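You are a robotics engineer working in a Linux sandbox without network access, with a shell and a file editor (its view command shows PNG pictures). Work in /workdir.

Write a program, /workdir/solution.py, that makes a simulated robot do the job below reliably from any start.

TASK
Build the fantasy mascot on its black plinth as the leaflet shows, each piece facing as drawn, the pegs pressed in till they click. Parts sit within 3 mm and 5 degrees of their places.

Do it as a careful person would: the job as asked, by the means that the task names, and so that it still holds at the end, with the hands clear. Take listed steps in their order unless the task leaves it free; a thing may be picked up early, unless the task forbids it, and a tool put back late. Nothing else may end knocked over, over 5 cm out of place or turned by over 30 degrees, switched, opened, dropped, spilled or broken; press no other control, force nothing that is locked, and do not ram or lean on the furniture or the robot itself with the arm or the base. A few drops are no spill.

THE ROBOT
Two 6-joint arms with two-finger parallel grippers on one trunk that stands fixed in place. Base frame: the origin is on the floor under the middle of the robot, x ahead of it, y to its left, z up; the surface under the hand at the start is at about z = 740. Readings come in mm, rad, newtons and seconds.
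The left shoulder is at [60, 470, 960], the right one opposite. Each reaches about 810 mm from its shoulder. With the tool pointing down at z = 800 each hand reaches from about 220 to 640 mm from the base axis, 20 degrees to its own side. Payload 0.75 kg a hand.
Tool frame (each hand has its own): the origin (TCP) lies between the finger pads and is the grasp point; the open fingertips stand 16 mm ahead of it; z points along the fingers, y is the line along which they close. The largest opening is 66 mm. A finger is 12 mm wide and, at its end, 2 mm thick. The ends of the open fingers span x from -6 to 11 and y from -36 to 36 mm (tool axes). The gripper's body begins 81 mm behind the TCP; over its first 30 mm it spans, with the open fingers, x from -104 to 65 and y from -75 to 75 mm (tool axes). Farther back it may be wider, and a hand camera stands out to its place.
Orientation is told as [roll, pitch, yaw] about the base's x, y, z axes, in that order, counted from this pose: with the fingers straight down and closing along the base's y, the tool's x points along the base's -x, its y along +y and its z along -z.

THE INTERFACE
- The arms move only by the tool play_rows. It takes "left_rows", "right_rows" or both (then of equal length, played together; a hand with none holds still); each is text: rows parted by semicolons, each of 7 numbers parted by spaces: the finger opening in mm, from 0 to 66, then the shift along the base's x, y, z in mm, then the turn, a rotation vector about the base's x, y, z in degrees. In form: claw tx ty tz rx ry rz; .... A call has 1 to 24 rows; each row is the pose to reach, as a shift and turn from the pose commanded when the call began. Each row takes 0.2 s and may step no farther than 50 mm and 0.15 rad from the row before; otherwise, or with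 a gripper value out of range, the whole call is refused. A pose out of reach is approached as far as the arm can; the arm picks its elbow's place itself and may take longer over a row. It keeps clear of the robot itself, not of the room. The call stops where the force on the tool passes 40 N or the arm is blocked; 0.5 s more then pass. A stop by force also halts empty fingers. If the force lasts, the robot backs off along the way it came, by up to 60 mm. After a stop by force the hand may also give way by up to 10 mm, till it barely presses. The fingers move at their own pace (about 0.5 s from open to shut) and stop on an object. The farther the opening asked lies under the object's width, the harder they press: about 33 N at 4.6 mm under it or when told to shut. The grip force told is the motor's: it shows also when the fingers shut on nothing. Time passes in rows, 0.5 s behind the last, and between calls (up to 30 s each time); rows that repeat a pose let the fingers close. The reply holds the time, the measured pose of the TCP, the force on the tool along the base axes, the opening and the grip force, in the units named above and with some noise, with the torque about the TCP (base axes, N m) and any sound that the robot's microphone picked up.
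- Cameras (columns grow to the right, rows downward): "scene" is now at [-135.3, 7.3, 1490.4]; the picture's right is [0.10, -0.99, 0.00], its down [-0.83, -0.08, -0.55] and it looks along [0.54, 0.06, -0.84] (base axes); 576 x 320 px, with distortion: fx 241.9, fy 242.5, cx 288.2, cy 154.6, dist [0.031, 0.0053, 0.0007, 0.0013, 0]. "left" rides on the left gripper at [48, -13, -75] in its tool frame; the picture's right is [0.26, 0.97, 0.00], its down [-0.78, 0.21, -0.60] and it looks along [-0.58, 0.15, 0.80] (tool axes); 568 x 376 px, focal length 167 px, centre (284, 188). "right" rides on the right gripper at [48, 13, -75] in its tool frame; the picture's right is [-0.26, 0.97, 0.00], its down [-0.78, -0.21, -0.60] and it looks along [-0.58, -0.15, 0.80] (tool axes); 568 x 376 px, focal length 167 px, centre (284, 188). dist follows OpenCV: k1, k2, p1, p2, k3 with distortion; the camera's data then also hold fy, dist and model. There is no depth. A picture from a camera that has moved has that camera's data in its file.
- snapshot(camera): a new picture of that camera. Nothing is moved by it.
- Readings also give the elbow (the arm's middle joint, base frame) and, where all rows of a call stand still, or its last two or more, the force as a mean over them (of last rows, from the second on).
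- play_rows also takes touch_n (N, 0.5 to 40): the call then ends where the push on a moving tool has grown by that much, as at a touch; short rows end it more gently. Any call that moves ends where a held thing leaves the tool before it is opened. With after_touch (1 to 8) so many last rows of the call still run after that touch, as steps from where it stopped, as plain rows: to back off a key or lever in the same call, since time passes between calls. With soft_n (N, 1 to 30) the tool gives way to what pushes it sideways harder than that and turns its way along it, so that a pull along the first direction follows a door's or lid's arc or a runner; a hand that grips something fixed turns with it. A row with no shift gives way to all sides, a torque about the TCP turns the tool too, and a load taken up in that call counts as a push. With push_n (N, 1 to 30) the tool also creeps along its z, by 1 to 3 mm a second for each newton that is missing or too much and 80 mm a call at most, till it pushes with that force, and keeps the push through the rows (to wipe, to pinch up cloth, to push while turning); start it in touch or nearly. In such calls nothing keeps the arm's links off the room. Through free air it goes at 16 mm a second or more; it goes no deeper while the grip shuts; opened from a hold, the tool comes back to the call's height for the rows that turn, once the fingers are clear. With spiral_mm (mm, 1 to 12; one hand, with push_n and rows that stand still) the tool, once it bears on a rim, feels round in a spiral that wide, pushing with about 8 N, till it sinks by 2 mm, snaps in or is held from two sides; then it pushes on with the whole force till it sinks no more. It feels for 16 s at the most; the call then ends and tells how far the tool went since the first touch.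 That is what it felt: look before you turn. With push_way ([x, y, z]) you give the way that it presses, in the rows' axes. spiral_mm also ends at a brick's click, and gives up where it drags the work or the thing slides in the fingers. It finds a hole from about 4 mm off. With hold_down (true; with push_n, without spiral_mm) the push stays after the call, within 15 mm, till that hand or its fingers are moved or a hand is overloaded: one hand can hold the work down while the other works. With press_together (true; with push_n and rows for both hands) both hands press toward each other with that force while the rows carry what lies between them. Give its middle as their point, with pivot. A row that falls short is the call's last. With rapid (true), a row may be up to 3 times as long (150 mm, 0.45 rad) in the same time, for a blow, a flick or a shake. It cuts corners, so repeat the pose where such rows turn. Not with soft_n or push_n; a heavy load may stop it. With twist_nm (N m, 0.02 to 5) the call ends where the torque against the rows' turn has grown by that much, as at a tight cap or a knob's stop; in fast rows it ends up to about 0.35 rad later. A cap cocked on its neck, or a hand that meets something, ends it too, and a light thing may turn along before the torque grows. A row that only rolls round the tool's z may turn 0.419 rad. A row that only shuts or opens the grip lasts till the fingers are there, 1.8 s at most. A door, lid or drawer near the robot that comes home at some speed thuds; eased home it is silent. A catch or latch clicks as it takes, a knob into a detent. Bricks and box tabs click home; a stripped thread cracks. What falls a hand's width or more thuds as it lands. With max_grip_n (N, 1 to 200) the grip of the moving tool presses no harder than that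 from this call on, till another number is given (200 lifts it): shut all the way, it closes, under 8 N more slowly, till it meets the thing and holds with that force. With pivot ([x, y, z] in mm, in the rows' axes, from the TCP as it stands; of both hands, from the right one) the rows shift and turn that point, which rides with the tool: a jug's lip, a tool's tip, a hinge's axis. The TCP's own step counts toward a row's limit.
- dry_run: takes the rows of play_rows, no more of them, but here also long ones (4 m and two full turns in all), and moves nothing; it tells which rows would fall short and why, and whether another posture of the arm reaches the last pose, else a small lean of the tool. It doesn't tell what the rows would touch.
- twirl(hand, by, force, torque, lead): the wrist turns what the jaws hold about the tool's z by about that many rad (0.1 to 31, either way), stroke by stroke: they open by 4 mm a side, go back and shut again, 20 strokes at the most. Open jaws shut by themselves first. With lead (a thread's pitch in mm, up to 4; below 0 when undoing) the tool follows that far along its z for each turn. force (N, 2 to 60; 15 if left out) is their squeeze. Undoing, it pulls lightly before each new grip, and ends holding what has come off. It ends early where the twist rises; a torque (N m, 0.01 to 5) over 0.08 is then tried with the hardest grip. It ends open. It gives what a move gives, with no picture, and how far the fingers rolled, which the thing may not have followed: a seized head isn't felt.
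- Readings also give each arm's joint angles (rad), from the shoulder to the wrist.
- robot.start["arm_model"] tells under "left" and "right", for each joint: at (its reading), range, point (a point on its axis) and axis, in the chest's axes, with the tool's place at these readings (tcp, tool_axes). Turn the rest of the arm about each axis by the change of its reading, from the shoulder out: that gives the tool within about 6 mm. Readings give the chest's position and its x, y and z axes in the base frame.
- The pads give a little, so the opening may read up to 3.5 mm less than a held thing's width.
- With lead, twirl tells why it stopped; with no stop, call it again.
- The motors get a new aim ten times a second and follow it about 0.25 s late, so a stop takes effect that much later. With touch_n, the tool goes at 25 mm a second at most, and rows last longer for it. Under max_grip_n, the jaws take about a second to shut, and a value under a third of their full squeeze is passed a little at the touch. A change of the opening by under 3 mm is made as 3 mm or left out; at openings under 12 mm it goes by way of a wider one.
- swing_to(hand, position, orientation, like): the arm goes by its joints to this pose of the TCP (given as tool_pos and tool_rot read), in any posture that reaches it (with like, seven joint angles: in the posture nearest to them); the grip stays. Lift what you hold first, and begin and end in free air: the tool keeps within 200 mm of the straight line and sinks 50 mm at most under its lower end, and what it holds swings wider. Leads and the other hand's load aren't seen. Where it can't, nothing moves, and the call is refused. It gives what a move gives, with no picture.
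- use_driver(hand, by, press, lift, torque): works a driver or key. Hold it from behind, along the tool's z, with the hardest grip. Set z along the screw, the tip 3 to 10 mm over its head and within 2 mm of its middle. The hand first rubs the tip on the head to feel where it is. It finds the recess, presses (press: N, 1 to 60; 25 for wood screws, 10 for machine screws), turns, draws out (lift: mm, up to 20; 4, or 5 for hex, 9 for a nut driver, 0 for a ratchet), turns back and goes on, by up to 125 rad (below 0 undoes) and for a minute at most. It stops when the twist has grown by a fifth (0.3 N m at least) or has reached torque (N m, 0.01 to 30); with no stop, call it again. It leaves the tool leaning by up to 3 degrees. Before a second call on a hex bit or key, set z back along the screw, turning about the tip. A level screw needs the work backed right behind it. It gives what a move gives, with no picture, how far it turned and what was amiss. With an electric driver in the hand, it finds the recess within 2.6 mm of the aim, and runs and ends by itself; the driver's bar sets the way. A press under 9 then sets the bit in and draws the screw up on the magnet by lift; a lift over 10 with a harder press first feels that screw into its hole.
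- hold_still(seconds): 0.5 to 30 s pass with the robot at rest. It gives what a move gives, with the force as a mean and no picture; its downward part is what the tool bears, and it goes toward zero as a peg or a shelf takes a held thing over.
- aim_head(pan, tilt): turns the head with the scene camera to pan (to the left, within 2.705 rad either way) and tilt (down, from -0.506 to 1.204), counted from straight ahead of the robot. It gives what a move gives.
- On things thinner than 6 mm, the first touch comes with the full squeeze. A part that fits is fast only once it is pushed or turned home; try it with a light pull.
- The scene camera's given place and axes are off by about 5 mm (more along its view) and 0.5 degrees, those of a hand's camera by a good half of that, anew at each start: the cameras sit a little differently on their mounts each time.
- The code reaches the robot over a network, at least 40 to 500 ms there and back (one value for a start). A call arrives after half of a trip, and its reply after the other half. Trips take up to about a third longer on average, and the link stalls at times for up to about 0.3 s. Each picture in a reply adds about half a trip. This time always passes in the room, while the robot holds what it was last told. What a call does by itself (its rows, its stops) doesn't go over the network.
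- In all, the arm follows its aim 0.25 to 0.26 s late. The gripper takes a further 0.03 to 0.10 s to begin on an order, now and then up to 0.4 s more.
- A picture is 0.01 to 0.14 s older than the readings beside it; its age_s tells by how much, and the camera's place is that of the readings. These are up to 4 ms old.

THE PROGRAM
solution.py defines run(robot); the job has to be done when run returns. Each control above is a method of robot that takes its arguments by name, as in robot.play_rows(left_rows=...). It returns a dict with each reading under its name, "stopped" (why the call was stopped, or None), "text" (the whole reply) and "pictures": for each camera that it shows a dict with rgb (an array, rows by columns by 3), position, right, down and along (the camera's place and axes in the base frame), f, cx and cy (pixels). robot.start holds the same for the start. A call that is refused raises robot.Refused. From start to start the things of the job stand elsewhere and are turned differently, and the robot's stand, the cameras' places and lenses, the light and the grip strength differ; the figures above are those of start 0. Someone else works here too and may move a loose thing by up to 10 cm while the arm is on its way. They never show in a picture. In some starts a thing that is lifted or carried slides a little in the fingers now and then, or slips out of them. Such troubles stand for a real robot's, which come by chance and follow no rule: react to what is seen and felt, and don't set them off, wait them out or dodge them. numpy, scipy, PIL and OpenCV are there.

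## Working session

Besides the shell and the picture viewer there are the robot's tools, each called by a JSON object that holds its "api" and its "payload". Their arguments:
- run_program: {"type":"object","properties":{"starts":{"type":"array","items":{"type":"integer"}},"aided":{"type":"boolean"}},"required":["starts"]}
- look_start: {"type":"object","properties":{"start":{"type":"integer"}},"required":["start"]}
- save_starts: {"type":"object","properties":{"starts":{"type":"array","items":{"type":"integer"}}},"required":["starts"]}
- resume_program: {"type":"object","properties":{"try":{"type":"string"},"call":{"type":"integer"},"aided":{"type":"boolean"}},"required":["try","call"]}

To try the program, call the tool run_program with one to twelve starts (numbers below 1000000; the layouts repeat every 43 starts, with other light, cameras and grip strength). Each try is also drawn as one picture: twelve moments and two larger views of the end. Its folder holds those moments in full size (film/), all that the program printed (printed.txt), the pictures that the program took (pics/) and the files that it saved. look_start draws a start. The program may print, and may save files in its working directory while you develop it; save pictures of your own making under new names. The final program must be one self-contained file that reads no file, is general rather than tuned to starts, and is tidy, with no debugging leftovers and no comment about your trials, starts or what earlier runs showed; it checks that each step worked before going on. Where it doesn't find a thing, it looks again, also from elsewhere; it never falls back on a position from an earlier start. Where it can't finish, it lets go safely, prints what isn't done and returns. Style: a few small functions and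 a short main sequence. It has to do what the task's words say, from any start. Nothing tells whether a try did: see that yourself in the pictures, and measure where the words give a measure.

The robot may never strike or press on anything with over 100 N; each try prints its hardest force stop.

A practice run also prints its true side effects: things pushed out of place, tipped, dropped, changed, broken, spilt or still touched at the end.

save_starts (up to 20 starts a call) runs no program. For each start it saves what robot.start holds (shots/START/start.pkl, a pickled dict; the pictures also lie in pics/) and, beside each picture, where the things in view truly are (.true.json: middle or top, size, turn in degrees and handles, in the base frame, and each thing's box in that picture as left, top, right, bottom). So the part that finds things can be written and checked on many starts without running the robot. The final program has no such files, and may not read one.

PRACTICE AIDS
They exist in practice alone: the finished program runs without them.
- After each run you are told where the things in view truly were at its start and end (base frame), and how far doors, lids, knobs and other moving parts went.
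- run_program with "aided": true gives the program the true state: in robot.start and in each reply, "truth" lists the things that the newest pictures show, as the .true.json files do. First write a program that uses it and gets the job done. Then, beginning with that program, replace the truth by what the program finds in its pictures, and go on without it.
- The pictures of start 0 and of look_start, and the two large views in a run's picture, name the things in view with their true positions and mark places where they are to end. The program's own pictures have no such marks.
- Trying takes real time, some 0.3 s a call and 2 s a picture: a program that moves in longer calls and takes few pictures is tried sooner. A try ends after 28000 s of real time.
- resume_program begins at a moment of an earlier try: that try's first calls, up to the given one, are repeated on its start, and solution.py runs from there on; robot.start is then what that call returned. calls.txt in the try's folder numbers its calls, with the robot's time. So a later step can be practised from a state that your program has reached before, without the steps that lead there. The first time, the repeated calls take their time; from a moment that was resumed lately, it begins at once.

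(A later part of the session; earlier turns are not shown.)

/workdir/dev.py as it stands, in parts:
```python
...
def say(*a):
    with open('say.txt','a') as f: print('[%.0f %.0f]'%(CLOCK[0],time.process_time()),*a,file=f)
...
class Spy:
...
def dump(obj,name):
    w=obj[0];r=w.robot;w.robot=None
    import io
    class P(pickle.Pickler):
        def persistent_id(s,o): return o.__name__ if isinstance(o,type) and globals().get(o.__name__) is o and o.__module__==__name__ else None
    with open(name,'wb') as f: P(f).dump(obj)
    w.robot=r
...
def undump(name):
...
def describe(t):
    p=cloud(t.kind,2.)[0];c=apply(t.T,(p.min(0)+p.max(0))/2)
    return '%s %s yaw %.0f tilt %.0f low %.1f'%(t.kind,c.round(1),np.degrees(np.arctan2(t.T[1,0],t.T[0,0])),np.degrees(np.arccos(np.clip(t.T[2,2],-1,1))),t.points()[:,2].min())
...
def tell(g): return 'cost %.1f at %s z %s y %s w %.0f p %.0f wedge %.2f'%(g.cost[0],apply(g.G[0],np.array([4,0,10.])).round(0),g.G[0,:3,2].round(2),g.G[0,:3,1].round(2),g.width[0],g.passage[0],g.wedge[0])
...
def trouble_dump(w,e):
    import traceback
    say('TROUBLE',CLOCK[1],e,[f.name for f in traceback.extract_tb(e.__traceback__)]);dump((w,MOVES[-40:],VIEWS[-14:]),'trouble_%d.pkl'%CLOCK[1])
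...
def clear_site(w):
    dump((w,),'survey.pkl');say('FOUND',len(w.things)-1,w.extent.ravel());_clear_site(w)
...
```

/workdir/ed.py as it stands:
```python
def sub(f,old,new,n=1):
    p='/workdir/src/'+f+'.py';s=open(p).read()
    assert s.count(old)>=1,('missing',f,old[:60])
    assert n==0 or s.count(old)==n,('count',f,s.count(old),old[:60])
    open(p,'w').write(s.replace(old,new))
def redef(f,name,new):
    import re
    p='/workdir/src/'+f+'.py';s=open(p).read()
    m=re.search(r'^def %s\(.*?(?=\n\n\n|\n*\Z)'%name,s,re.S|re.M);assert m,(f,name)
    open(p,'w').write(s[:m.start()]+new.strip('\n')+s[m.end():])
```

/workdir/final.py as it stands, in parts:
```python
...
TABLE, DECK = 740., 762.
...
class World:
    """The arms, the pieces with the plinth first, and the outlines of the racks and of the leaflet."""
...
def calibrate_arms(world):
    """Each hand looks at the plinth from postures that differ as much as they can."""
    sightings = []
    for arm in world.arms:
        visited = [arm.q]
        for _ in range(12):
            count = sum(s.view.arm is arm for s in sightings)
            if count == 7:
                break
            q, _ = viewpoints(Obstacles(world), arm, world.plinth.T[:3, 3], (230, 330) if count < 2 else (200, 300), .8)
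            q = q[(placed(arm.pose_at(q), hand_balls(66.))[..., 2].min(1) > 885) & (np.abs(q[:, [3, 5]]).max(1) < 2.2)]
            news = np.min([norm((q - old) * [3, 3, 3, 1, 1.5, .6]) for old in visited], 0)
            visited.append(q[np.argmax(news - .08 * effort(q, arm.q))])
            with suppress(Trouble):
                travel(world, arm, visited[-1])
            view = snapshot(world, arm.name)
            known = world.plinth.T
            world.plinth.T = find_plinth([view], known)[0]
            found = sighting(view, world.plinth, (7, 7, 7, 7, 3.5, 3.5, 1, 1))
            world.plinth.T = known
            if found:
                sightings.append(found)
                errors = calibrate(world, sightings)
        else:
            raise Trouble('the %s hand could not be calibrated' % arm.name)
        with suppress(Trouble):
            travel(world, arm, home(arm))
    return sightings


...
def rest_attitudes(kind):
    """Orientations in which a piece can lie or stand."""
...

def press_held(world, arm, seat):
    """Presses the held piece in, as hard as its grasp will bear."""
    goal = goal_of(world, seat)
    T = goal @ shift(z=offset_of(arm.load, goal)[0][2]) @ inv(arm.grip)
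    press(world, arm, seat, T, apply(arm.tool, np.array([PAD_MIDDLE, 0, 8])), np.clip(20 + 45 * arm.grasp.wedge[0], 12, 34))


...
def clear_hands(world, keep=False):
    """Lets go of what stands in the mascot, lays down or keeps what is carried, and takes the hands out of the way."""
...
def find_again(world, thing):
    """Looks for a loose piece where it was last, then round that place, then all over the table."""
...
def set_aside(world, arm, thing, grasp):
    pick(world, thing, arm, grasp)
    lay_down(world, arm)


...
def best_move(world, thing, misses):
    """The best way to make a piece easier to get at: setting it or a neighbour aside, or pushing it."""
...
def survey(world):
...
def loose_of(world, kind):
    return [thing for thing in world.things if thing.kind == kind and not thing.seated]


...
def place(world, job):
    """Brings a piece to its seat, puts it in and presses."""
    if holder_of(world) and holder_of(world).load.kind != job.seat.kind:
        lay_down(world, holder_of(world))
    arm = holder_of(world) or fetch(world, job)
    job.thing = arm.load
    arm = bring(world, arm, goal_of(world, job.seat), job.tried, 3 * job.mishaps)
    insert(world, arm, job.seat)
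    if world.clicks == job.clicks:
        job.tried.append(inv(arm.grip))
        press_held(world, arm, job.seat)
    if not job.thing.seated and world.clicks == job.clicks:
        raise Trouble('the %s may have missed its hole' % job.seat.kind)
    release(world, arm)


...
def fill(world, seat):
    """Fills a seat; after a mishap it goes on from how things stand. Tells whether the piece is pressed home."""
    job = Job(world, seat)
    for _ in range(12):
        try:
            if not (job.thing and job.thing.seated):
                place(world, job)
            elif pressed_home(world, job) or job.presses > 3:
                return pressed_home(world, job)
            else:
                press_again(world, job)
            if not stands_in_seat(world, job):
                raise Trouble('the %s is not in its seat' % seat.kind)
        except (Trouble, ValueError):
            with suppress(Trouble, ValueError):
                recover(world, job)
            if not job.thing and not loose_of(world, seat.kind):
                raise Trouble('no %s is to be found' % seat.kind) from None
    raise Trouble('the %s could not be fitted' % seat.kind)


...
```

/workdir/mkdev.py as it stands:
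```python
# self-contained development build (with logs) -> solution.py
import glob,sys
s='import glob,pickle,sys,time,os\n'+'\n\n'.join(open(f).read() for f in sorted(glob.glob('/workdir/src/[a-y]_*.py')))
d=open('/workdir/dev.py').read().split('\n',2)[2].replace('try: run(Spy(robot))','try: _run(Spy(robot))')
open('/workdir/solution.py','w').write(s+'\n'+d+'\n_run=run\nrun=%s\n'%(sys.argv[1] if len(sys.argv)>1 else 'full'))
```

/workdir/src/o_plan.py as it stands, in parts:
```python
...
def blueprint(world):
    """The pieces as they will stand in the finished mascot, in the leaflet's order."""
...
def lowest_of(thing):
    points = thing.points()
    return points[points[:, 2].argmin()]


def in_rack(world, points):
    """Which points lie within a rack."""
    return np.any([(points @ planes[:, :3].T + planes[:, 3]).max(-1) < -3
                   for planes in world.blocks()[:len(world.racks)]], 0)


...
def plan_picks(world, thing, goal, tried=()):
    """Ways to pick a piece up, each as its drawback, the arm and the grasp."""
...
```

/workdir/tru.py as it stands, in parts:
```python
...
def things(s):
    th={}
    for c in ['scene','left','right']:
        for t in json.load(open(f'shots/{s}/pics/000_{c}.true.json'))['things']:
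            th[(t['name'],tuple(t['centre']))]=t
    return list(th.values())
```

```bash
cd /workdir && cat > e.py <<'EOF'
from ed import *
sub('q_seat','''def press_held(world, arm, seat):
    """Presses the held piece in, as hard as its grasp will bear."""''','''def press_held(world, arm, seat, force):
    """Presses the held piece in, with up to a force and with more where its grasp wedges."""''')
sub('q_seat','''np.clip(20 + 45 * arm.grasp.wedge[0], 12, 34))''','''np.clip(force + 45 * arm.grasp.wedge[0], 14, 34))''')
sub('q_seat','''    press_held(world, arm, seat)
    release''','''    press_held(world, arm, seat, 29)
    release''')
sub('s_main','press_held(world, arm, job.seat)','press_held(world, arm, job.seat, 24)')
sub('s_main','job.presses > 3','job.presses > 6')
sub('s_main','for _ in range(12):','for _ in range(20):')
EOF
python3 e.py && cat >> dev.py <<'EOF'
def odd_pose(w,t):
    ups=np.array(rest_attitudes(t.kind))[:,2];off=np.degrees(np.arccos(np.clip(ups@t.T[2,:3],-1,1))).min()
    return t.kind!='spine' and (in_rack(w,lowest_of(t)) or lowest_of(t)[2]>TABLE+7 or off>14 and 'horn' not in t.kind)
def medium(robot):
    w=World(Spy(robot))
    try:
        survey(w);clear_site(w);dump((w,),'site.pkl')
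        for kind in [t.kind for t in w.things[1:] if odd_pose(w,t)]:
            goal=next(b.T for b in blueprint(w) if b.kind==kind);tried=[]
            for k in range(3):
                t=next((t for t in loose_of(w,kind) if odd_pose(w,t)),None)
                if t is None: break
                P=plan_picks(w,t,goal,tried);say('ODD',describe(t),in_rack(w,lowest_of(t)),P and (P[0][1].name,P[0][3],tell(P[0][2])))
                try:
                    if P: tried.append(P[0][2].G[0]);set_aside(w,P[0][1],t,P[0][2])
                    else:
                        cost,t,deed=best_move(w,t,k);say('BURDEN',cost,deed and (deed.func.__name__,t.kind))
                        if deed: deed()
                except (Trouble,ValueError) as e:
                    trouble_dump(w,e);clear_hands(w)
                    with suppress(Trouble,ValueError): find_again(w,t)
    finally: dump((w,),'end.pkl')
EOF
grep -n "def rest_attitudes" -A14 src/*.py | cut -c1-170; cat > t.py <<'EOF'
from dev import *
for run in ['048_start46','048_start47','045_start91','045_start107','041_start17']:
    w=undump(f'runs/{run}/survey.pkl')[0]
    print(run,[describe(t) for t in w.things[1:] if odd_pose(w,t)])
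EOF
python3 t.py; python3 mkdev.py medium
```

```text
src/m_search.py:121:def rest_attitudes(kind):
src/m_search.py-122-    """Orientations in which a piece can lie or stand."""
src/m_search.py-123-    faces = ConvexHull(hull_of(kind)).equations
src/m_search.py-124-    ups = [UP]
src/m_search.py-125-    for down in faces[np.argsort(-faces[:, 3]), :3]:
src/m_search.py-126-        if len(ups) < 6 and max(np.array(ups) @ -down) < .8:
src/m_search.py-127-            ups.append(-down)
src/m_search.py-128-    lying = [Rotation.align_vectors([UP], [up])[0].as_matrix() for up in ups]
src/m_search.py-129-    return (spin(2, np.arange(16) * np.pi / 8)[:, None] @ np.array(lying)).reshape(-1, 3, 3)
src/m_search.py-130-
src/m_search.py-131-
src/m_search.py-132-def trace(kind, masks, maps, R, p, level):
src/m_search.py-133-    """How badly poses of a piece's middle match the coloured patches, and steps toward a better match."""
src/m_search.py-134-    points, normals, tints = sketch(kind)
src/m_search.py-135-    arms, normals = (a @ np.swapaxes(R, 1, 2).astype(np.float32) for a in (points, normals))
048_start46 []
048_start47 []
045_start91 ['right wing [ 605.6 -226.9  800.1] yaw -90 tilt 2 low 745.7']
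045_start107 ['left wing [ 564.4 -427.1  762.8] yaw -67 tilt 70 low 756.8']
041_start17 ['neck [466.6 335.3 781.3] yaw 0 tilt 1 low 747.4']
```

{"api": "run_program", "payload": {"starts": [177,181,185,195,211,180]}}

```text
start 177: the program ran to its end; ended at 447 s after 204 calls; force stops 0; side effects: none; picture: runs/049_start177/film.png
truly, at the start (base frame, mm): mascot plinth middle [487.0, -5.0, 751.0], turned 45.0 degrees; mascot body middle [402.0, 226.0, 773.0], turned -74.0 degrees; front leg middle [686.0, 300.0, 749.0], turned -157.0 degrees; front leg middle [428.0, 365.0, 749.0], turned -10.0 degrees; big hind leg middle [449.0, 455.0, 750.0], turned -6.0 degrees; big hind leg middle [587.0, 143.0, 750.0], turned 6.0 degrees; back spine middle [440.0, -195.0, 771.0], turned -90.0 degrees; back spine middle [440.0, -237.0, 771.0], turned 90.0 degrees; back spine middle [441.0, -282.0, 771.0], turned 0.0 degrees; back spine middle [440.0, -327.0, 771.0], turned -90.0 degrees; back spine middle [440.0, -369.0, 771.0], turned 90.0 degrees; ruffed neck middle [670.0, 363.0, 757.0], turned -139.0 degrees; curved tail middle [667.0, 241.0, 748.0], turned 168.0 degrees; left wing middle [602.0, -471.0, 744.0], turned -126.0 degrees; right wing middle [599.0, -228.0, 800.0], turned -90.0 degrees; mascot head middle [370.0, 392.0, 761.0], turned -52.0 degrees
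truly, at the end (base frame, mm): mascot plinth middle [487.0, -5.0, 751.0], turned 45.0 degrees; mascot body middle [402.0, 226.0, 773.0], turned -74.0 degrees; front leg middle [686.0, 300.0, 749.0], turned -157.0 degrees; front leg middle [428.0, 365.0, 749.0], turned -10.0 degrees; big hind leg middle [449.0, 455.0, 750.0], turned -6.0 degrees; big hind leg middle [587.0, 143.0, 750.0], turned 6.0 degrees; back spine middle [432.0, -205.0, 771.0], turned -84.0 degrees; back spine middle [435.0, -246.0, 771.0], turned 96.0 degrees; back spine middle [441.0, -291.0, 771.0], turned 6.0 degrees; ruffed neck middle [670.0, 363.0, 757.0], turned -139.0 degrees; curved tail middle [667.0, 241.0, 748.0], turned 168.0 degrees; right wing middle [452.0, -447.0, 744.0], turned -25.0 degrees; mascot head middle [370.0, 392.0, 761.0], turned -52.0 degrees; tail flame middle [345.0, -319.0, 747.0], turned -92.0 degrees; left horn middle [399.0, -223.0, 745.0], turned 171.0 degrees; right horn middle [355.0, -162.0, 746.0], turned 171.0 degrees

start 181: the program ran to its end; ended at 554 s after 283 calls; force stops 0; side effects: none; picture: runs/049_start181/film.png
truly, at the start (base frame, mm): mascot plinth middle [380.0, -14.0, 751.0], turned 8.0 degrees; mascot body middle [278.0, 201.0, 773.0], turned -83.0 degrees; front leg middle [249.0, 364.0, 749.0], turned 149.0 degrees; front leg middle [330.0, 263.0, 749.0], turned -7.0 degrees; big hind leg middle [464.0, 310.0, 791.0], turned -91.0 degrees; big hind leg middle [503.0, 377.0, 750.0], turned 9.0 degrees; back spine middle [352.0, -190.0, 771.0], turned -88.0 degrees; back spine middle [354.0, -231.0, 771.0], turned 92.0 degrees; back spine middle [357.0, -276.0, 771.0], turned 2.0 degrees;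 back spine middle [357.0, -322.0, 771.0], turned -88.0 degrees; back spine middle [359.0, -363.0, 771.0], turned 92.0 degrees; ruffed neck middle [568.0, 234.0, 757.0], turned -171.0 degrees; curved tail middle [539.0, 118.0, 748.0], turned -47.0 degrees; left wing middle [567.0, -470.0, 744.0], turned -130.0 degrees; right wing middle [568.0, -313.0, 747.0], turned 150.0 degrees; mascot head middle [392.0, 407.0, 761.0], turned 88.0 degrees
truly, at the end (base frame, mm): mascot plinth middle [380.0, -14.0, 751.0], turned 8.0 degrees; mascot body middle [278.0, 201.0, 773.0], turned -83.0 degrees; front leg middle [249.0, 364.0, 749.0], turned 149.0 degrees; front leg middle [324.0, 306.0, 749.0], turned 3.0 degrees; big hind leg middle [575.0, 394.0, 781.0], turned 83.0 degrees; big hind leg middle [503.0, 377.0, 750.0], turned 9.0 degrees; back spine middle [352.0, -190.0, 771.0], turned -88.0 degrees; back spine middle [357.0, -276.0, 771.0], turned 2.0 degrees; back spine middle [357.0, -322.0, 771.0], turned -88.0 degrees; back spine middle [359.0, -363.0, 771.0], turned 92.0 degrees; ruffed neck middle [568.0, 234.0, 757.0], turned -171.0 degrees; curved tail middle [539.0, 118.0, 748.0], turned -47.0 degrees; left wing middle [567.0, -470.0, 744.0], turned -130.0 degrees; right wing middle [592.0, -335.0, 747.0], turned 149.0 degrees; mascot head middle [392.0, 407.0, 761.0], turned 88.0 degrees; tail flame middle [568.0, 320.0, 747.0], turned -127.0 degrees

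start 185: the program ran to its end; ended at 462 s after 251 calls; force stops 0; side effects: none; picture: runs/049_start185/film.png
truly, at the start (base frame, mm): mascot plinth middle [426.0, -21.0, 751.0], turned -90.0 degrees; mascot body middle [264.0, 81.0, 773.0], turned -85.0 degrees; front leg middle [553.0, 5.0, 749.0], turned -104.0 degrees; front leg middle [556.0, 192.0, 749.0], turned -155.0 degrees; big hind leg middle [480.0, 368.0, 750.0], turned -100.0 degrees; big hind leg middle [552.0, 85.0, 750.0], turned 115.0 degrees; back spine middle [344.0, -219.0, 771.0], turned -87.0 degrees; back spine middle [347.0, -260.0, 771.0], turned 93.0 degrees; back spine middle [350.0, -305.0, 771.0], turned 3.0 degrees; back spine middle [352.0, -350.0, 771.0], turned -87.0 degrees; back spine middle [354.0, -392.0, 771.0], turned 93.0 degrees; ruffed neck middle [414.0, 358.0, 761.0], turned 90.0 degrees; curved tail middle [439.0, 477.0, 748.0], turned -91.0 degrees; left wing middle [567.0, -389.0, 757.0], turned 58.0 degrees; right wing middle [487.0, -439.0, 747.0], turned 66.0 degrees; mascot head middle [276.0, 252.0, 761.0], turned 10.0 degrees
truly, at the end (base frame, mm): mascot plinth middle [426.0, -21.0, 751.0], turned -90.0 degrees; mascot body middle [264.0, 81.0, 773.0], turned -85.0 degrees; front leg middle [537.0, 437.0, 749.0], turned -122.0 degrees; front leg middle [556.0, 192.0, 749.0], turned -155.0 degrees; big hind leg middle [480.0, 368.0, 750.0], turned -100.0 degrees; big hind leg middle [552.0, 85.0, 750.0], turned 115.0 degrees; back spine middle [344.0, -219.0, 771.0], turned -87.0 degrees; back spine middle [350.0, -305.0, 771.0], turned 3.0 degrees; back spine middle [352.0, -350.0, 771.0], turned -87.0 degrees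; ruffed neck middle [317.0, 408.0, 757.0], turned -2.0 degrees; curved tail middle [439.0, 477.0, 748.0], turned -91.0 degrees; left wing middle [567.0, -389.0, 757.0], turned 58.0 degrees; mascot head middle [276.0, 252.0, 761.0], turned 10.0 degrees; tail flame middle [256.0, -379.0, 747.0], turned 88.0 degrees; left horn middle [311.0, -247.0, 747.0], turned -161.0 degrees; left ear middle [260.0, -300.0, 745.0], turned 134.0 degrees

start 195: the program ran to its end; ended at 467 s after 234 calls; force stops 0; side effects: none; picture: runs/049_start195/film.png
truly, at the start (base frame, mm): mascot plinth middle [493.0, 31.0, 751.0], turned 165.0 degrees; mascot body middle [356.0, 299.0, 773.0], turned 71.0 degrees; front leg middle [599.0, 340.0, 749.0], turned 178.0 degrees; front leg middle [558.0, 446.0, 749.0], turned 145.0 degrees; big hind leg middle [615.0, 145.0, 750.0], turned 51.0 degrees; big hind leg middle [510.0, 152.0, 750.0], turned 81.0 degrees; back spine middle [390.0, -145.0, 771.0], turned -90.0 degrees; back spine middle [390.0, -187.0, 771.0], turned 90.0 degrees; back spine middle [391.0, -232.0, 771.0], turned 0.0 degrees; back spine middle [390.0, -277.0, 771.0], turned -90.0 degrees; back spine middle [390.0, -319.0, 771.0], turned 90.0 degrees; ruffed neck middle [465.0, 285.0, 780.0], turned 0.0 degrees; curved tail middle [329.0, 76.0, 748.0], turned 13.0 degrees; left wing middle [575.0, -364.0, 758.0], turned -41.0 degrees; right wing middle [434.0, -454.0, 747.0], turned 160.0 degrees; mascot head middle [394.0, 464.0, 761.0], turned -126.0 degrees
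truly, at the end (base frame, mm): mascot plinth middle [493.0, 31.0, 751.0], turned 165.0 degrees; mascot body middle [356.0, 299.0, 773.0], turned 71.0 degrees; front leg middle [599.0, 340.0, 749.0], turned 178.0 degrees; front leg middle [558.0, 446.0, 749.0], turned 145.0 degrees; big hind leg middle [615.0, 145.0, 750.0], turned 51.0 degrees; big hind leg middle [510.0, 152.0, 750.0], turned 81.0 degrees; back spine middle [390.0, -187.0, 771.0], turned 90.0 degrees; back spine middle [391.0, -232.0, 771.0], turned 0.0 degrees; back spine middle [390.0, -277.0, 771.0], turned -90.0 degrees; back spine middle [390.0, -319.0, 771.0], turned 90.0 degrees; ruffed neck middle [482.0, 456.0, 757.0], turned 48.0 degrees; curved tail middle [329.0, 76.0, 748.0], turned 13.0 degrees; left wing middle [575.0, -364.0, 758.0], turned -41.0 degrees; right wing middle [434.0, -454.0, 747.0], turned 160.0 degrees; mascot head middle [394.0, 464.0, 761.0], turned -126.0 degrees; tail flame middle [283.0, -236.0, 747.0], turned -112.0 degrees

start 211: the program ran to its end; ended at 587 s after 405 calls; force stops 0; side effects: none; picture: runs/049_start211/film.png
truly, at the start (base frame, mm): mascot plinth middle [365.0, -20.0, 751.0], turned -90.0 degrees; mascot body middle [233.0, 186.0, 773.0], turned -71.0 degrees; front leg middle [456.0, -79.0, 749.0], turned -140.0 degrees; front leg middle [306.0, 148.0, 773.0], turned 169.0 degrees; big hind leg middle [573.0, 354.0, 750.0], turned -136.0 degrees; big hind leg middle [517.0, 128.0, 750.0], turned -98.0 degrees; back spine middle [290.0, -195.0, 771.0], turned -90.0 degrees; back spine middle [290.0, -237.0, 771.0], turned 90.0 degrees; back spine middle [291.0, -282.0, 771.0], turned 0.0 degrees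; back spine middle [290.0, -327.0, 771.0], turned -90.0 degrees; back spine middle [290.0, -369.0, 771.0], turned 90.0 degrees; ruffed neck middle [480.0, 384.0, 757.0], turned -144.0 degrees; curved tail middle [631.0, 306.0, 748.0], turned -67.0 degrees; left wing middle [524.0, -192.0, 744.0], turned -47.0 degrees; right wing middle [420.0, -445.0, 755.0], turned 176.0 degrees; mascot head middle [216.0, 390.0, 761.0], turned -135.0 degrees
truly, at the end (base frame, mm): mascot plinth middle [319.0, -19.0, 751.0], turned -91.0 degrees; mascot body middle [233.0, 186.0, 773.0], turned -71.0 degrees; front leg middle [456.0, -79.0, 749.0], turned -140.0 degrees; front leg middle [497.0, 244.0, 749.0], turned 174.0 degrees; big hind leg middle [517.0, 128.0, 750.0], turned -98.0 degrees; back spine middle [290.0, -195.0, 771.0], turned -90.0 degrees; back spine middle [290.0, -237.0, 771.0], turned 90.0 degrees; back spine middle [291.0, -282.0, 771.0], turned 0.0 degrees; back spine middle [290.0, -327.0, 771.0], turned -90.0 degrees; back spine middle [290.0, -369.0, 771.0], turned 90.0 degrees; ruffed neck middle [480.0, 384.0, 757.0], turned -144.0 degrees; curved tail middle [631.0, 306.0, 748.0], turned -67.0 degrees; left wing middle [533.0, -187.0, 744.0], turned -30.0 degrees; right wing middle [612.0, -411.0, 747.0], turned -79.0 degrees; mascot head middle [216.0, 390.0, 761.0], turned -135.0 degrees; tail flame middle [472.0, -135.0, 747.0], turned 40.0 degrees

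start 180: the program ran to its end; ended at 327 s after 205 calls; force stops 0; side effects: none; picture: runs/049_start180/film.png
truly, at the start (base frame, mm): mascot plinth middle [375.0, -85.0, 751.0], turned -90.0 degrees; mascot body middle [266.0, 165.0, 773.0], turned 99.0 degrees; front leg middle [530.0, -108.0, 749.0], turned -177.0 degrees; front leg middle [527.0, 258.0, 749.0], turned -92.0 degrees; big hind leg middle [476.0, -25.0, 750.0], turned -122.0 degrees; big hind leg middle [467.0, -103.0, 750.0], turned 8.0 degrees; back spine middle [302.0, -300.0, 771.0], turned 89.0 degrees; back spine middle [302.0, -346.0, 771.0], turned -1.0 degrees; back spine middle [300.0, -391.0, 771.0], turned -91.0 degrees; back spine middle [299.0, -432.0, 771.0], turned 89.0 degrees; ruffed neck middle [550.0, 177.0, 757.0], turned -85.0 degrees; curved tail middle [513.0, 165.0, 751.0], turned 112.0 degrees; left wing middle [525.0, -494.0, 744.0], turned 74.0 degrees; right wing middle [537.0, -225.0, 747.0], turned 131.0 degrees; mascot head middle [241.0, 382.0, 761.0], turned -41.0 degrees; tail flame middle [254.0, -117.0, 747.0], turned 98.0 degrees
truly, at the end (base frame, mm): mascot plinth middle [375.0, -85.0, 751.0], turned -90.0 degrees; mascot body middle [266.0, 165.0, 773.0], turned 99.0 degrees; front leg middle [530.0, -108.0, 749.0], turned -177.0 degrees; front leg middle [527.0, 258.0, 749.0], turned -92.0 degrees; big hind leg middle [476.0, -25.0, 750.0], turned -122.0 degrees; big hind leg middle [467.0, -103.0, 750.0], turned 8.0 degrees; ruffed neck middle [550.0, 177.0, 757.0], turned -85.0 degrees; curved tail middle [459.0, 303.0, 748.0], turned 96.0 degrees; left wing middle [525.0, -494.0, 744.0], turned 74.0 degrees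; right wing middle [537.0, -225.0, 747.0], turned 131.0 degrees; mascot head middle [241.0, 382.0, 761.0], turned -41.0 degrees; tail flame middle [254.0, -117.0, 747.0], turned 98.0 degrees; left horn middle [231.0, -247.0, 744.0], turned 114.0 degrees; right horn middle [216.0, -367.0, 746.0], turned -59.0 degrees; right ear middle [529.0, -395.0, 745.0], turned 102.0 degrees; small drying block middle [408.0, 173.0, 751.0], turned -94.0 degrees
```

```bash
cd /workdir; for s in 177 181 185 195 211 180; do echo "== $s"; ./lg 049_start$s 0 9999 "FOUND|CUT|TROUBLE|BURDEN|SITE|PUSHED|LAY|ODD|DRAW|ASTRAY" 22 175; done
```

```text
== 177
[309 42] FOUND 20 [351.602 -486.106 691.302 455.782]
[309 99] SITE left horn [410.6 -220.4 743.7] yaw 164 tilt 101 low 738.8 9.645768763910933 12.751041990628647 ('set_aside', 'right', 'spine')
[309 127] SITE right horn [652.2 -237.9 745.4] yaw -27 tilt 83 low 738.8 30.0 23.743051951046528 ('set_aside', 'right', 'right wing')
[370 128] DRAW 0.16485842 0.052422196 1.6 182 [-0.5 9.7 -21.1] mm [0. 0.2 -0.3] deg [17.5 4.8 -2.7]
[372 132] LAY [15.383] right wing [445.4 -455. 795.1] yaw 22 tilt 0 low 740.0
[387 153] SITE right horn [652.2 -237.9 745.4] yaw -27 tilt 83 low 738.8 30.0 21.716401855235837 ('set_aside', 'right', 'right horn')
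[430 154] LAY [2.167] right horn [358.8 -161.2 745.9] yaw 170 tilt 82 low 739.7
== 181
[276 38] FOUND 20 [251.588 -465.791 581.251 407.525]
[276 108] SITE front leg [334.9 263.5 748.8] yaw -7 tilt 90 low 739.7 10.29596963699709 7.6532916756032625 ('push', 'left', 'front leg')
[328 109] PUSHED [1. 60. 0.] [0.] expected front leg [326. 306.5 748.8] yaw 10 tilt 90 low 739.7 got front leg [328.3 307.2 748. ] yaw 2 tilt 90 low 738.7
[328 112] SITE flame [540. -5.9 748.7] yaw -108 tilt 94 low 741.3 30.0 9.437864029190527 ('set_aside', 'left', 'flame')
[351 113] LAY [3.52] flame [572.4 320.4 747.4] yaw -127 tilt 93 low 739.9
[363 155] SITE right wing [571.8 -313.8 746.5] yaw 150 tilt 112 low 739.3 30.0 6.8412615662820855 ('push', 'right', 'right wing')
[421 156] PUSHED [15. -104. 0.] [0.] expected right wing [597.5 -338.4 746.5] yaw 147 tilt 112 low 739.3 got right wing [595. -335.7 746.8] yaw 149 tilt 112 low 739.5
[421 157] ODD hind leg [468.4 310.4 791.4] yaw -91 tilt 0 low 750.4 True ('left', 0, 'cost 1.0 at [5. 0. 24.] z [0.47 -0. -0.88] y [0. 1. -0.] w 17 p 20 wedge 0.10')
[447 157] DRAW 0.2472809 0.4639254 -0.9 229 [-8.9 0.3 -18.6] mm [-0.2 -0.1 0.2] deg [-0.3 -0.3 -6.5]
[453 157] TROUBLE 232 the hind leg sticks in the rack ['medium', 'set_aside', 'pick', 'draw_out']
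[468 158] ODD hind leg [469. 311.1 790.6] yaw -92 tilt 0 low 749.6 True ('left', 0, 'cost 2.5 at [6. 0. 50.] z [0.91 -0. -0.41] y [0. 1. -0.] w 19 p 20 wedge -0.01')
[494 159] DRAW 0.021916691 0.24084619 1.8 252 [-15.8 -1.9 -7.4] mm [0.2 -0.2 -0.4] deg [-5. -0.2 -1.7]
[499 159] TROUBLE 255 the hind leg sticks in the rack ['medium', 'set_aside', 'pick', 'draw_out']
[512 159] ODD hind leg [469.3 311.9 790.3] yaw -92 tilt 1 low 749.2 True ('left', 0, 'cost 3.1 at [4. 0. 23.] z [0.69 -0. -0.73] y [0. -1. 0.] w 17 p 20 wedge 0.02')
[537 160] DRAW 0.2679024 0.21138467 -0.7 276 [13.7 0.3 -16.3] mm [0. -0.1 0.1] deg [-0.3 -0.2 -6.2]
[538 162] LAY [11.968] hind leg [580.6 394.4 781. ] yaw 84 tilt 0 low 740.0
== 185
[236 35] FOUND 20 [257.365 -449.006 573.26 477.602]
[236 37] SITE front leg [555.7 4.3 748.4] yaw -104 tilt 89 low 739.0 9.537789147440337 6.27383638415374 ('set_aside', 'left', 'front leg')
[258 39] LAY [2.501] front leg [538.4 436.9 748.9] yaw -122 tilt 90 low 739.9
[281 84] SITE hind leg [480.8 368.7 749.6] yaw -100 tilt 89 low 739.6 8.414938170594885 11.68237748513317 ('set_aside', 'left', 'front leg')
[281 123] SITE left horn [312.3 -247.1 744.6] yaw -162 tilt 81 low 739.0 14.890166738784936 18.091711940672244 ('set_aside', 'right', 'spine')
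[281 124] SITE right horn [358.6 -49.3 746.2] yaw 161 tilt 82 low 740.5 7.795373005967147 7.760307161939564 ('set_aside', 'right', 'right horn')
[321 125] LAY [4.119] right horn [298.5 -148.8 745.9] yaw 73 tilt 82 low 739.7
[330 152] SITE left ear [525.1 -51.4 744.4] yaw -0 tilt 103 low 738.4 30.0 8.853216388317776 ('push', 'right', 'left ear')
[386 155] PUSHED [44. -56. 0.] [-0.] expected left ear [565.8 -100.7 744.4] yaw 26 tilt 103 low 738.4 got left ear [540.1 -83. 745. ] yaw -58 tilt 103 low 738.9
[386 155] SITE left ear [540.1 -83. 745. ] yaw -58 tilt 103 low 738.9 30.0 9.055940336844072 ('set_aside', 'right', 'left ear')
[396 156] LAY [4.317] left ear [261.7 -300.5 745.7] yaw 127 tilt 109 low 739.9
[409 157] SITE right ear [519.6 -91.4 744.6] yaw -12 tilt 103 low 738.4 30.0 7.933224588767493 ('set_aside', 'right', 'right ear')
[423 158] LAY [3.918] right ear [266.8 -76.9 745.7] yaw -13 tilt 109 low 739.9
[431 161] ODD neck [415. 358.6 761.6] yaw 92 tilt 94 low 740.9 False ('left', 1, 'cost 4.6 at [-4. 0. 17.] z [-0.94 0. 0.35] y [0. 1. 0.] w 41 p 42 wedge 0.02')
[453 162] LAY [7.079] neck [312.5 408.6 758.5] yaw -0 tilt 64 low 741.2
== 195
[280 37] FOUND 20 [279.755 -447.266 614.72 464.673]
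[280 69] SITE hind leg [504.5 152.9 748.7] yaw 82 tilt 89 low 738.7 7.509291443825935 9.629859558239502 ('push', 'left', 'hind leg')
[280 87] SITE left ear [596.8 -92.8 747.3] yaw -12 tilt 104 low 741.3 30.0 8.566036500933645 ('push', 'right', 'left ear')
[336 88] PUSHED [-13. 42. 0.] [14.367] expected left ear [580. -71.7 747.3] yaw 44 tilt 104 low 741.3 got left ear [578.6 -67.5 746.5] yaw -1 tilt 101 low 739.7
[336 88] SITE left ear [578.6 -67.5 746.5] yaw -1 tilt 101 low 739.7 10.667131617288893 8.191474673500474 ('set_aside', 'right', 'left ear')
[360 89] LAY [1.912] left ear [346.2 -447.9 745.7] yaw -166 tilt 109 low 739.9
[374 118] SITE right ear [613.1 -281.4 747.4] yaw 25 tilt 102 low 741.2 9.029880451358057 8.5951961402478 ('push', 'right', 'right ear')
[423 120] PUSHED [21. -34. 0.] [0.] expected right ear [632.6 -310. 747.4] yaw 50 tilt 102 low 741.2 got right ear [621.2 -306. 746.7] yaw 13 tilt 103 low 740.5
[423 122] ODD neck [460. 286.5 780.5] yaw 1 tilt 1 low 746.5 True ('left', 0, 'cost 2.7 at [-8. 0. 10.] z [-0.5 0. -0.87] y [0. 1. 0.] w 40 p 42 wedge -0.10')
[454 122] DRAW 0.18771683 0.29473418 -0.4 228 [10.8 0.8 -21.5] mm [-0.1 0. -0. ] deg [1.4 -0.5 -5.6]
[456 125] LAY [4.601] neck [475.7 457.9 756.6] yaw 49 tilt 59 low 739.8
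== 211
[239 32] CUT ["right hand out of reach, approached as far as the arm can: row 5 (row 5: the arm would meet the robot's body; short by 1.0 mm and 0.087 rad)"]
[242 32] CUT ["right hand out of reach, approached as far as the arm can: row 1 (row 1: the arm would meet the robot's body; short by 4.0 mm and 0.035 rad)"]
[244 32] CUT ["right hand out of reach, approached as far as the arm can: row 1 (row 1: the arm would meet the robot's body; short by 4.0 mm and 0.105 rad)", "stopped in row 1
[248 32] CUT ["stopped in row 1 (right hand): the arm was blocked (hand on the robot's body); the commanded pose is now the measured one"]
[250 32] CUT ["right hand out of reach, approached as far as the arm can: row 1 (row 1: the arm would meet the robot's body; short by 5.0 mm and 0.122 rad)"]
[254 32] CUT ["right hand out of reach, approached as far as the arm can: row 2 (row 2: the arm would meet the robot's body; short by 4.0 mm and 0.105 rad)"]
[450 59] FOUND 19 [213.758 -447.142 628.542 386.437]
[450 102] SITE left wing [519.8 -196.6 741.5] yaw -48 tilt 76 low 736.9 13.6056406644014 8.481473300803582 ('push', 'right', 'left wing')
[500 106] PUSHED [35. -2. 0.] [0.] expected left wing [516.5 -191.9 741.5] yaw -24 tilt 76 low 736.9 got left wing [528.2 -192.1 740.5] yaw -30 tilt 75 low 736.9
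[500 130] SITE left wing [528.2 -192.1 740.5] yaw -30 tilt 75 low 736.9 13.941900253891715 18.024694984795914 ('set_aside', 'right', 'front leg')
[500 131] ODD right wing [411.4 -448.2 752.4] yaw 176 tilt 101 low 736.7 False ('right', 1, 'cost 5.1 at [0. 3. -12.] z [-0. -1. -0.] y [-1. 0. 0.] w 7 p 7 wedge 0.00')
[543 135] LAY [1.988] right wing [605.4 -418.7 747.3] yaw -79 tilt 113 low 740.0
[555 136] ODD front leg [306.8 147.1 772.6] yaw 168 tilt 47 low 739.8 False ('left', 0, 'cost 0.7 at [8. 0. 20.] z [0.84 -0. -0.54] y [0. 1. -0.] w 14 p 16 wedge 0.18')
[571 137] LAY [10.89] front leg [528.9 276.2 781. ] yaw 53 tilt 0 low 740.0
== 180
[250 36] CUT ["right hand out of reach, approached as far as the arm can: row 11 (row 11: the arm would meet the robot's body; short by 4.0 mm and 0.017 rad)"]
[255 37] FOUND 20 [201.454 -501.365 548.007 380.665]
[255 84] SITE left ear [199.9 -24.6 745.5] yaw -20 tilt 102 low 739.4 8.192210495853992 12.10089028344634 ('set_aside', 'left', 'left ear')
[255 127] SITE right wing [536. -224.1 745.5] yaw 131 tilt 113 low 738.3 7.389716287061884 7.451109991145787 ('push', 'right', 'right wing')
[255 127] ODD tail [511.5 168.2 747.5] yaw 115 tilt 65 low 735.8 False ('left', 0, 'cost 3.9 at [18. 0. 40.] z [0.97 -0. -0.26] y [-0. -1. 0.] w 17 p 18 wedge -0.01')
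[298 128] LAY [7.911] tail [462.9 329.7 758.1] yaw -152 tilt 60 low 743.3
[307 128] ODD tail [459.9 329.9 757.9] yaw -153 tilt 60 low 742.7 False ('left', 0, 'cost 2.5 at [9. 0. 19.] z [0.81 -0. -0.59] y [0. -1. 0.] w 17 p 18 wedge -0.09')
[309 129] TROUBLE 195 the tail is not where it was ['medium', 'set_aside', 'pick', 'come_to_loose']
```

```bash
cd /workdir && ./lg 049_start211 225 262 . 40 260; sed -n 200,275p src/k_move.py; grep -n "" runs/049_start211/calls.txt | sed -n 150,175p | cut -c1-150
```

```text
[228 30] yellow 12.1 [126. 133. 160. 257.]
[228 30] [288. -236. 773.] [('spine', 0.18), ('spine', 0.18), ('spine', 0.19)]
[228 30] [288. -236. 773.] [('spine', 0.17)]
[233 31] yellow 11.8 [129. 133. 137. 226.]
[233 31] [289. -197. 772.] [('spine', 0.61), ('spine', 0.76), ('spine', 0.78)]
[233 31] [289. -197. 772.] [('spine', 1.58)]
[233 31] yellow 6.6 [138. 143. 150. 181.]
[233 32] [285. -371. 770.] [('spine', 0.32), ('spine', 0.32), ('spine', 0.33)]
[233 32] [285. -371. 770.] [('spine', 0.27)]
[239 32] TEXT 160 play_rows ["right hand out of reach, approached as far as the arm can: row 5 (row 5: the arm would meet the robot's body; short by 1.0 mm and 0.087 rad)"]
[239 32] CUT ["right hand out of reach, approached as far as the arm can: row 5 (row 5: the arm would meet the robot's body; short by 1.0 mm and 0.087 rad)"]
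[242 32] TEXT 163 play_rows ["right hand out of reach, approached as far as the arm can: row 1 (row 1: the arm would meet the robot's body; short by 4.0 mm and 0.035 rad)"]
[242 32] CUT ["right hand out of reach, approached as far as the arm can: row 1 (row 1: the arm would meet the robot's body; short by 4.0 mm and 0.035 rad)"]
[244 32] TEXT 166 play_rows ["right hand out of reach, approached as far as the arm can: row 1 (row 1: the arm would meet the robot's body; short by 4.0 mm and 0.105 rad)", "stopped in row 1 (right hand): the arm was blocked (hand on the robot's body); the com
[244 32] CUT ["right hand out of reach, approached as far as the arm can: row 1 (row 1: the arm would meet the robot's body; short by 4.0 mm and 0.105 rad)", "stopped in row 1 (right hand): the arm was blocked (hand on the robot's body); the commanded pose is 
[248 32] TEXT 170 play_rows ["stopped in row 1 (right hand): the arm was blocked (hand on the robot's body); the commanded pose is now the measured one"]
[248 32] CUT ["stopped in row 1 (right hand): the arm was blocked (hand on the robot's body); the commanded pose is now the measured one"]
[250 32] TEXT 173 play_rows ["right hand out of reach, approached as far as the arm can: row 1 (row 1: the arm would meet the robot's body; short by 5.0 mm and 0.122 rad)"]
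[250 32] CUT ["right hand out of reach, approached as far as the arm can: row 1 (row 1: the arm would meet the robot's body; short by 5.0 mm and 0.122 rad)"]
[254 32] TEXT 177 play_rows ["right hand out of reach, approached as far as the arm can: row 2 (row 2: the arm would meet the robot's body; short by 4.0 mm and 0.105 rad)"]
[254 32] CUT ["right hand out of reach, approached as far as the arm can: row 2 (row 2: the arm would meet the robot's body; short by 4.0 mm and 0.105 rad)"]

def home(arm):
    """Joint angles at which an arm is out of the way; with a load it stays low over the table."""
    places = [[450, 380 * arm.side, z] for z in (850, 900, 950)] + [[330, 480 * arm.side, 1010]]
    q = arm.joints_for(pose(spin(1, -.5) @ DOWN, places))
    return q[np.r_[Obstacles(arm.world, [arm.load]).room(arm, q[:-1]) > 24, True].argmax() if arm.load else -1]


def arm_balls(arm, q):
    return np.concatenate([placed(arm.pose_at(q), hand_balls(66.)), forearm_balls(arm.side, q)], -2)


def between(balls, others):
    return (cdist(balls[:, :3], others[:, :3]) - balls[:, 3:] - others[:, 3]).min()


def make_room(world, arm, *postures):
    """Sends the other arm home if it is near where an arm has to go."""
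    other = arm.other
    if min(between(arm_balls(arm, q), arm_balls(other, other.q)) for q in postures) < 70:
        travel(world, other, home(other))


def free_way(world, arm, goal):
    """A free way to joint angles; the other arm makes room if it has to."""
    way = route(Obstacles(world, [arm.load], [arm.other]), arm, goal)
    if way is None and effort(arm.other.q, home(arm.other)) > 1:
        aside = route(Obstacles(world, [arm.other.load], [arm]), arm.other, home(arm.other))
        if aside is not None:
            follow({arm.other: aside})
            way = route(Obstacles(world, [arm.load], [arm.other]), arm, goal)
    if way is None:
        raise Trouble('there is no free way')
    return way


def travel(world, arm, goal, still=False):
    """Takes an arm to joint angles. After a stop it backs off, and goes on more slowly."""
    arm.trim, way = np.zeros(6), free_way(world, arm, goal)
    try:
        follow({arm: way}, still=still)
    except Stopped:
        steps = np.r_[way[:1], row_steps(arm.side, way)]
        follow({arm: np.array([arm.q, steps[max(effort(steps, arm.q).argmin() - 2, 0)]])}, .4)
        follow({arm: free_way(world, arm, goal)}, .4, still)
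    if arm.astray or norm(arm.tool[:3, 3] - arm.pose_at(goal)[:3, 3]) > 17:
        say('ASTRAY', arm.name, arm.astray, change(arm.pose_at(goal), arm.tool))  # DEV
        arm.resync()


def viewpoints(obstacles, arm, target, distances, lowest=.5, count=1500, room=18):
    """Free joint angles at which the camera has a point in the clear part of its picture, and the lines of sight."""
    bearing, height = RANDOM.uniform([-np.pi, np.sin(lowest)], [np.pi, 1], (count, 2)).T
    R = spin(2, bearing) @ spin(1, np.arccos(height)) @ DOWN @ spin(2, RANDOM.uniform(-np.pi, np.pi, count))
    sight = R @ unit(np.array([-.1, .05 * arm.side, 1]))
    eye = target - sight * RANDOM.uniform(*distances, (count, 1))
    q = arm.joints_for(pose(R, eye - R @ arm.lens[:3, 3]))
    keep = np.flatnonzero(slack(q) > .05)
    keep = keep[obstacles.room(arm, q[keep], room + 1) > room]
    return q[keep], sight[keep]


def look_at(world, arms, target, distances, sights=()):
    """A picture of a point by the arm that gets there most easily, from another side than the given lines of sight."""
    options = []
    for arm in arms:
        q, sight = viewpoints(Obstacles(world, [arm.load]), arm, target, distances, .75)
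        costs = effort(q, arm.q) + 4 * sight[:, 2] + sum(30 * np.maximum(.6 - norm(sight - old), 0) for old in sights)
        options += [(costs[i] + 3 * np.abs(q[i, 0]), arm, q[i]) for i in np.argsort(costs)[:3]]
    for _, arm, q in sorted(options, key=lambda option: option[0]):
        with suppress(Trouble):
            make_room(world, arm, q)
            travel(world, arm, q)
            return snapshot(world, arm.name)
150:150 225.1 s play_rows
151:151 225.2 s snapshot
152:152 227.5 s play_rows
153:153 227.6 s snapshot
154:154 230.8 s play_rows
155:155 230.9 s snapshot
156:156 233.4 s play_rows
157:157 233.5 s snapshot
158:158 237.4 s play_rows
159:159 237.5 s snapshot
160:160 239.4 s play_rows
161:161 240.3 s swing_to
162:162 241.1 s swing_to
163:163 241.9 s play_rows
164:164 242.8 s swing_to
165:165 243.6 s swing_to
166:166 244.4 s play_rows
167:167 245.3 s swing_to
168:168 246.1 s swing_to
169:169 247.1 s play_rows
170:170 247.9 s play_rows
171:171 248.7 s swing_to
172:172 249.5 s swing_to
173:173 250.4 s play_rows
174:174 251.2 s swing_to
175:175 252.1 s swing_to
```

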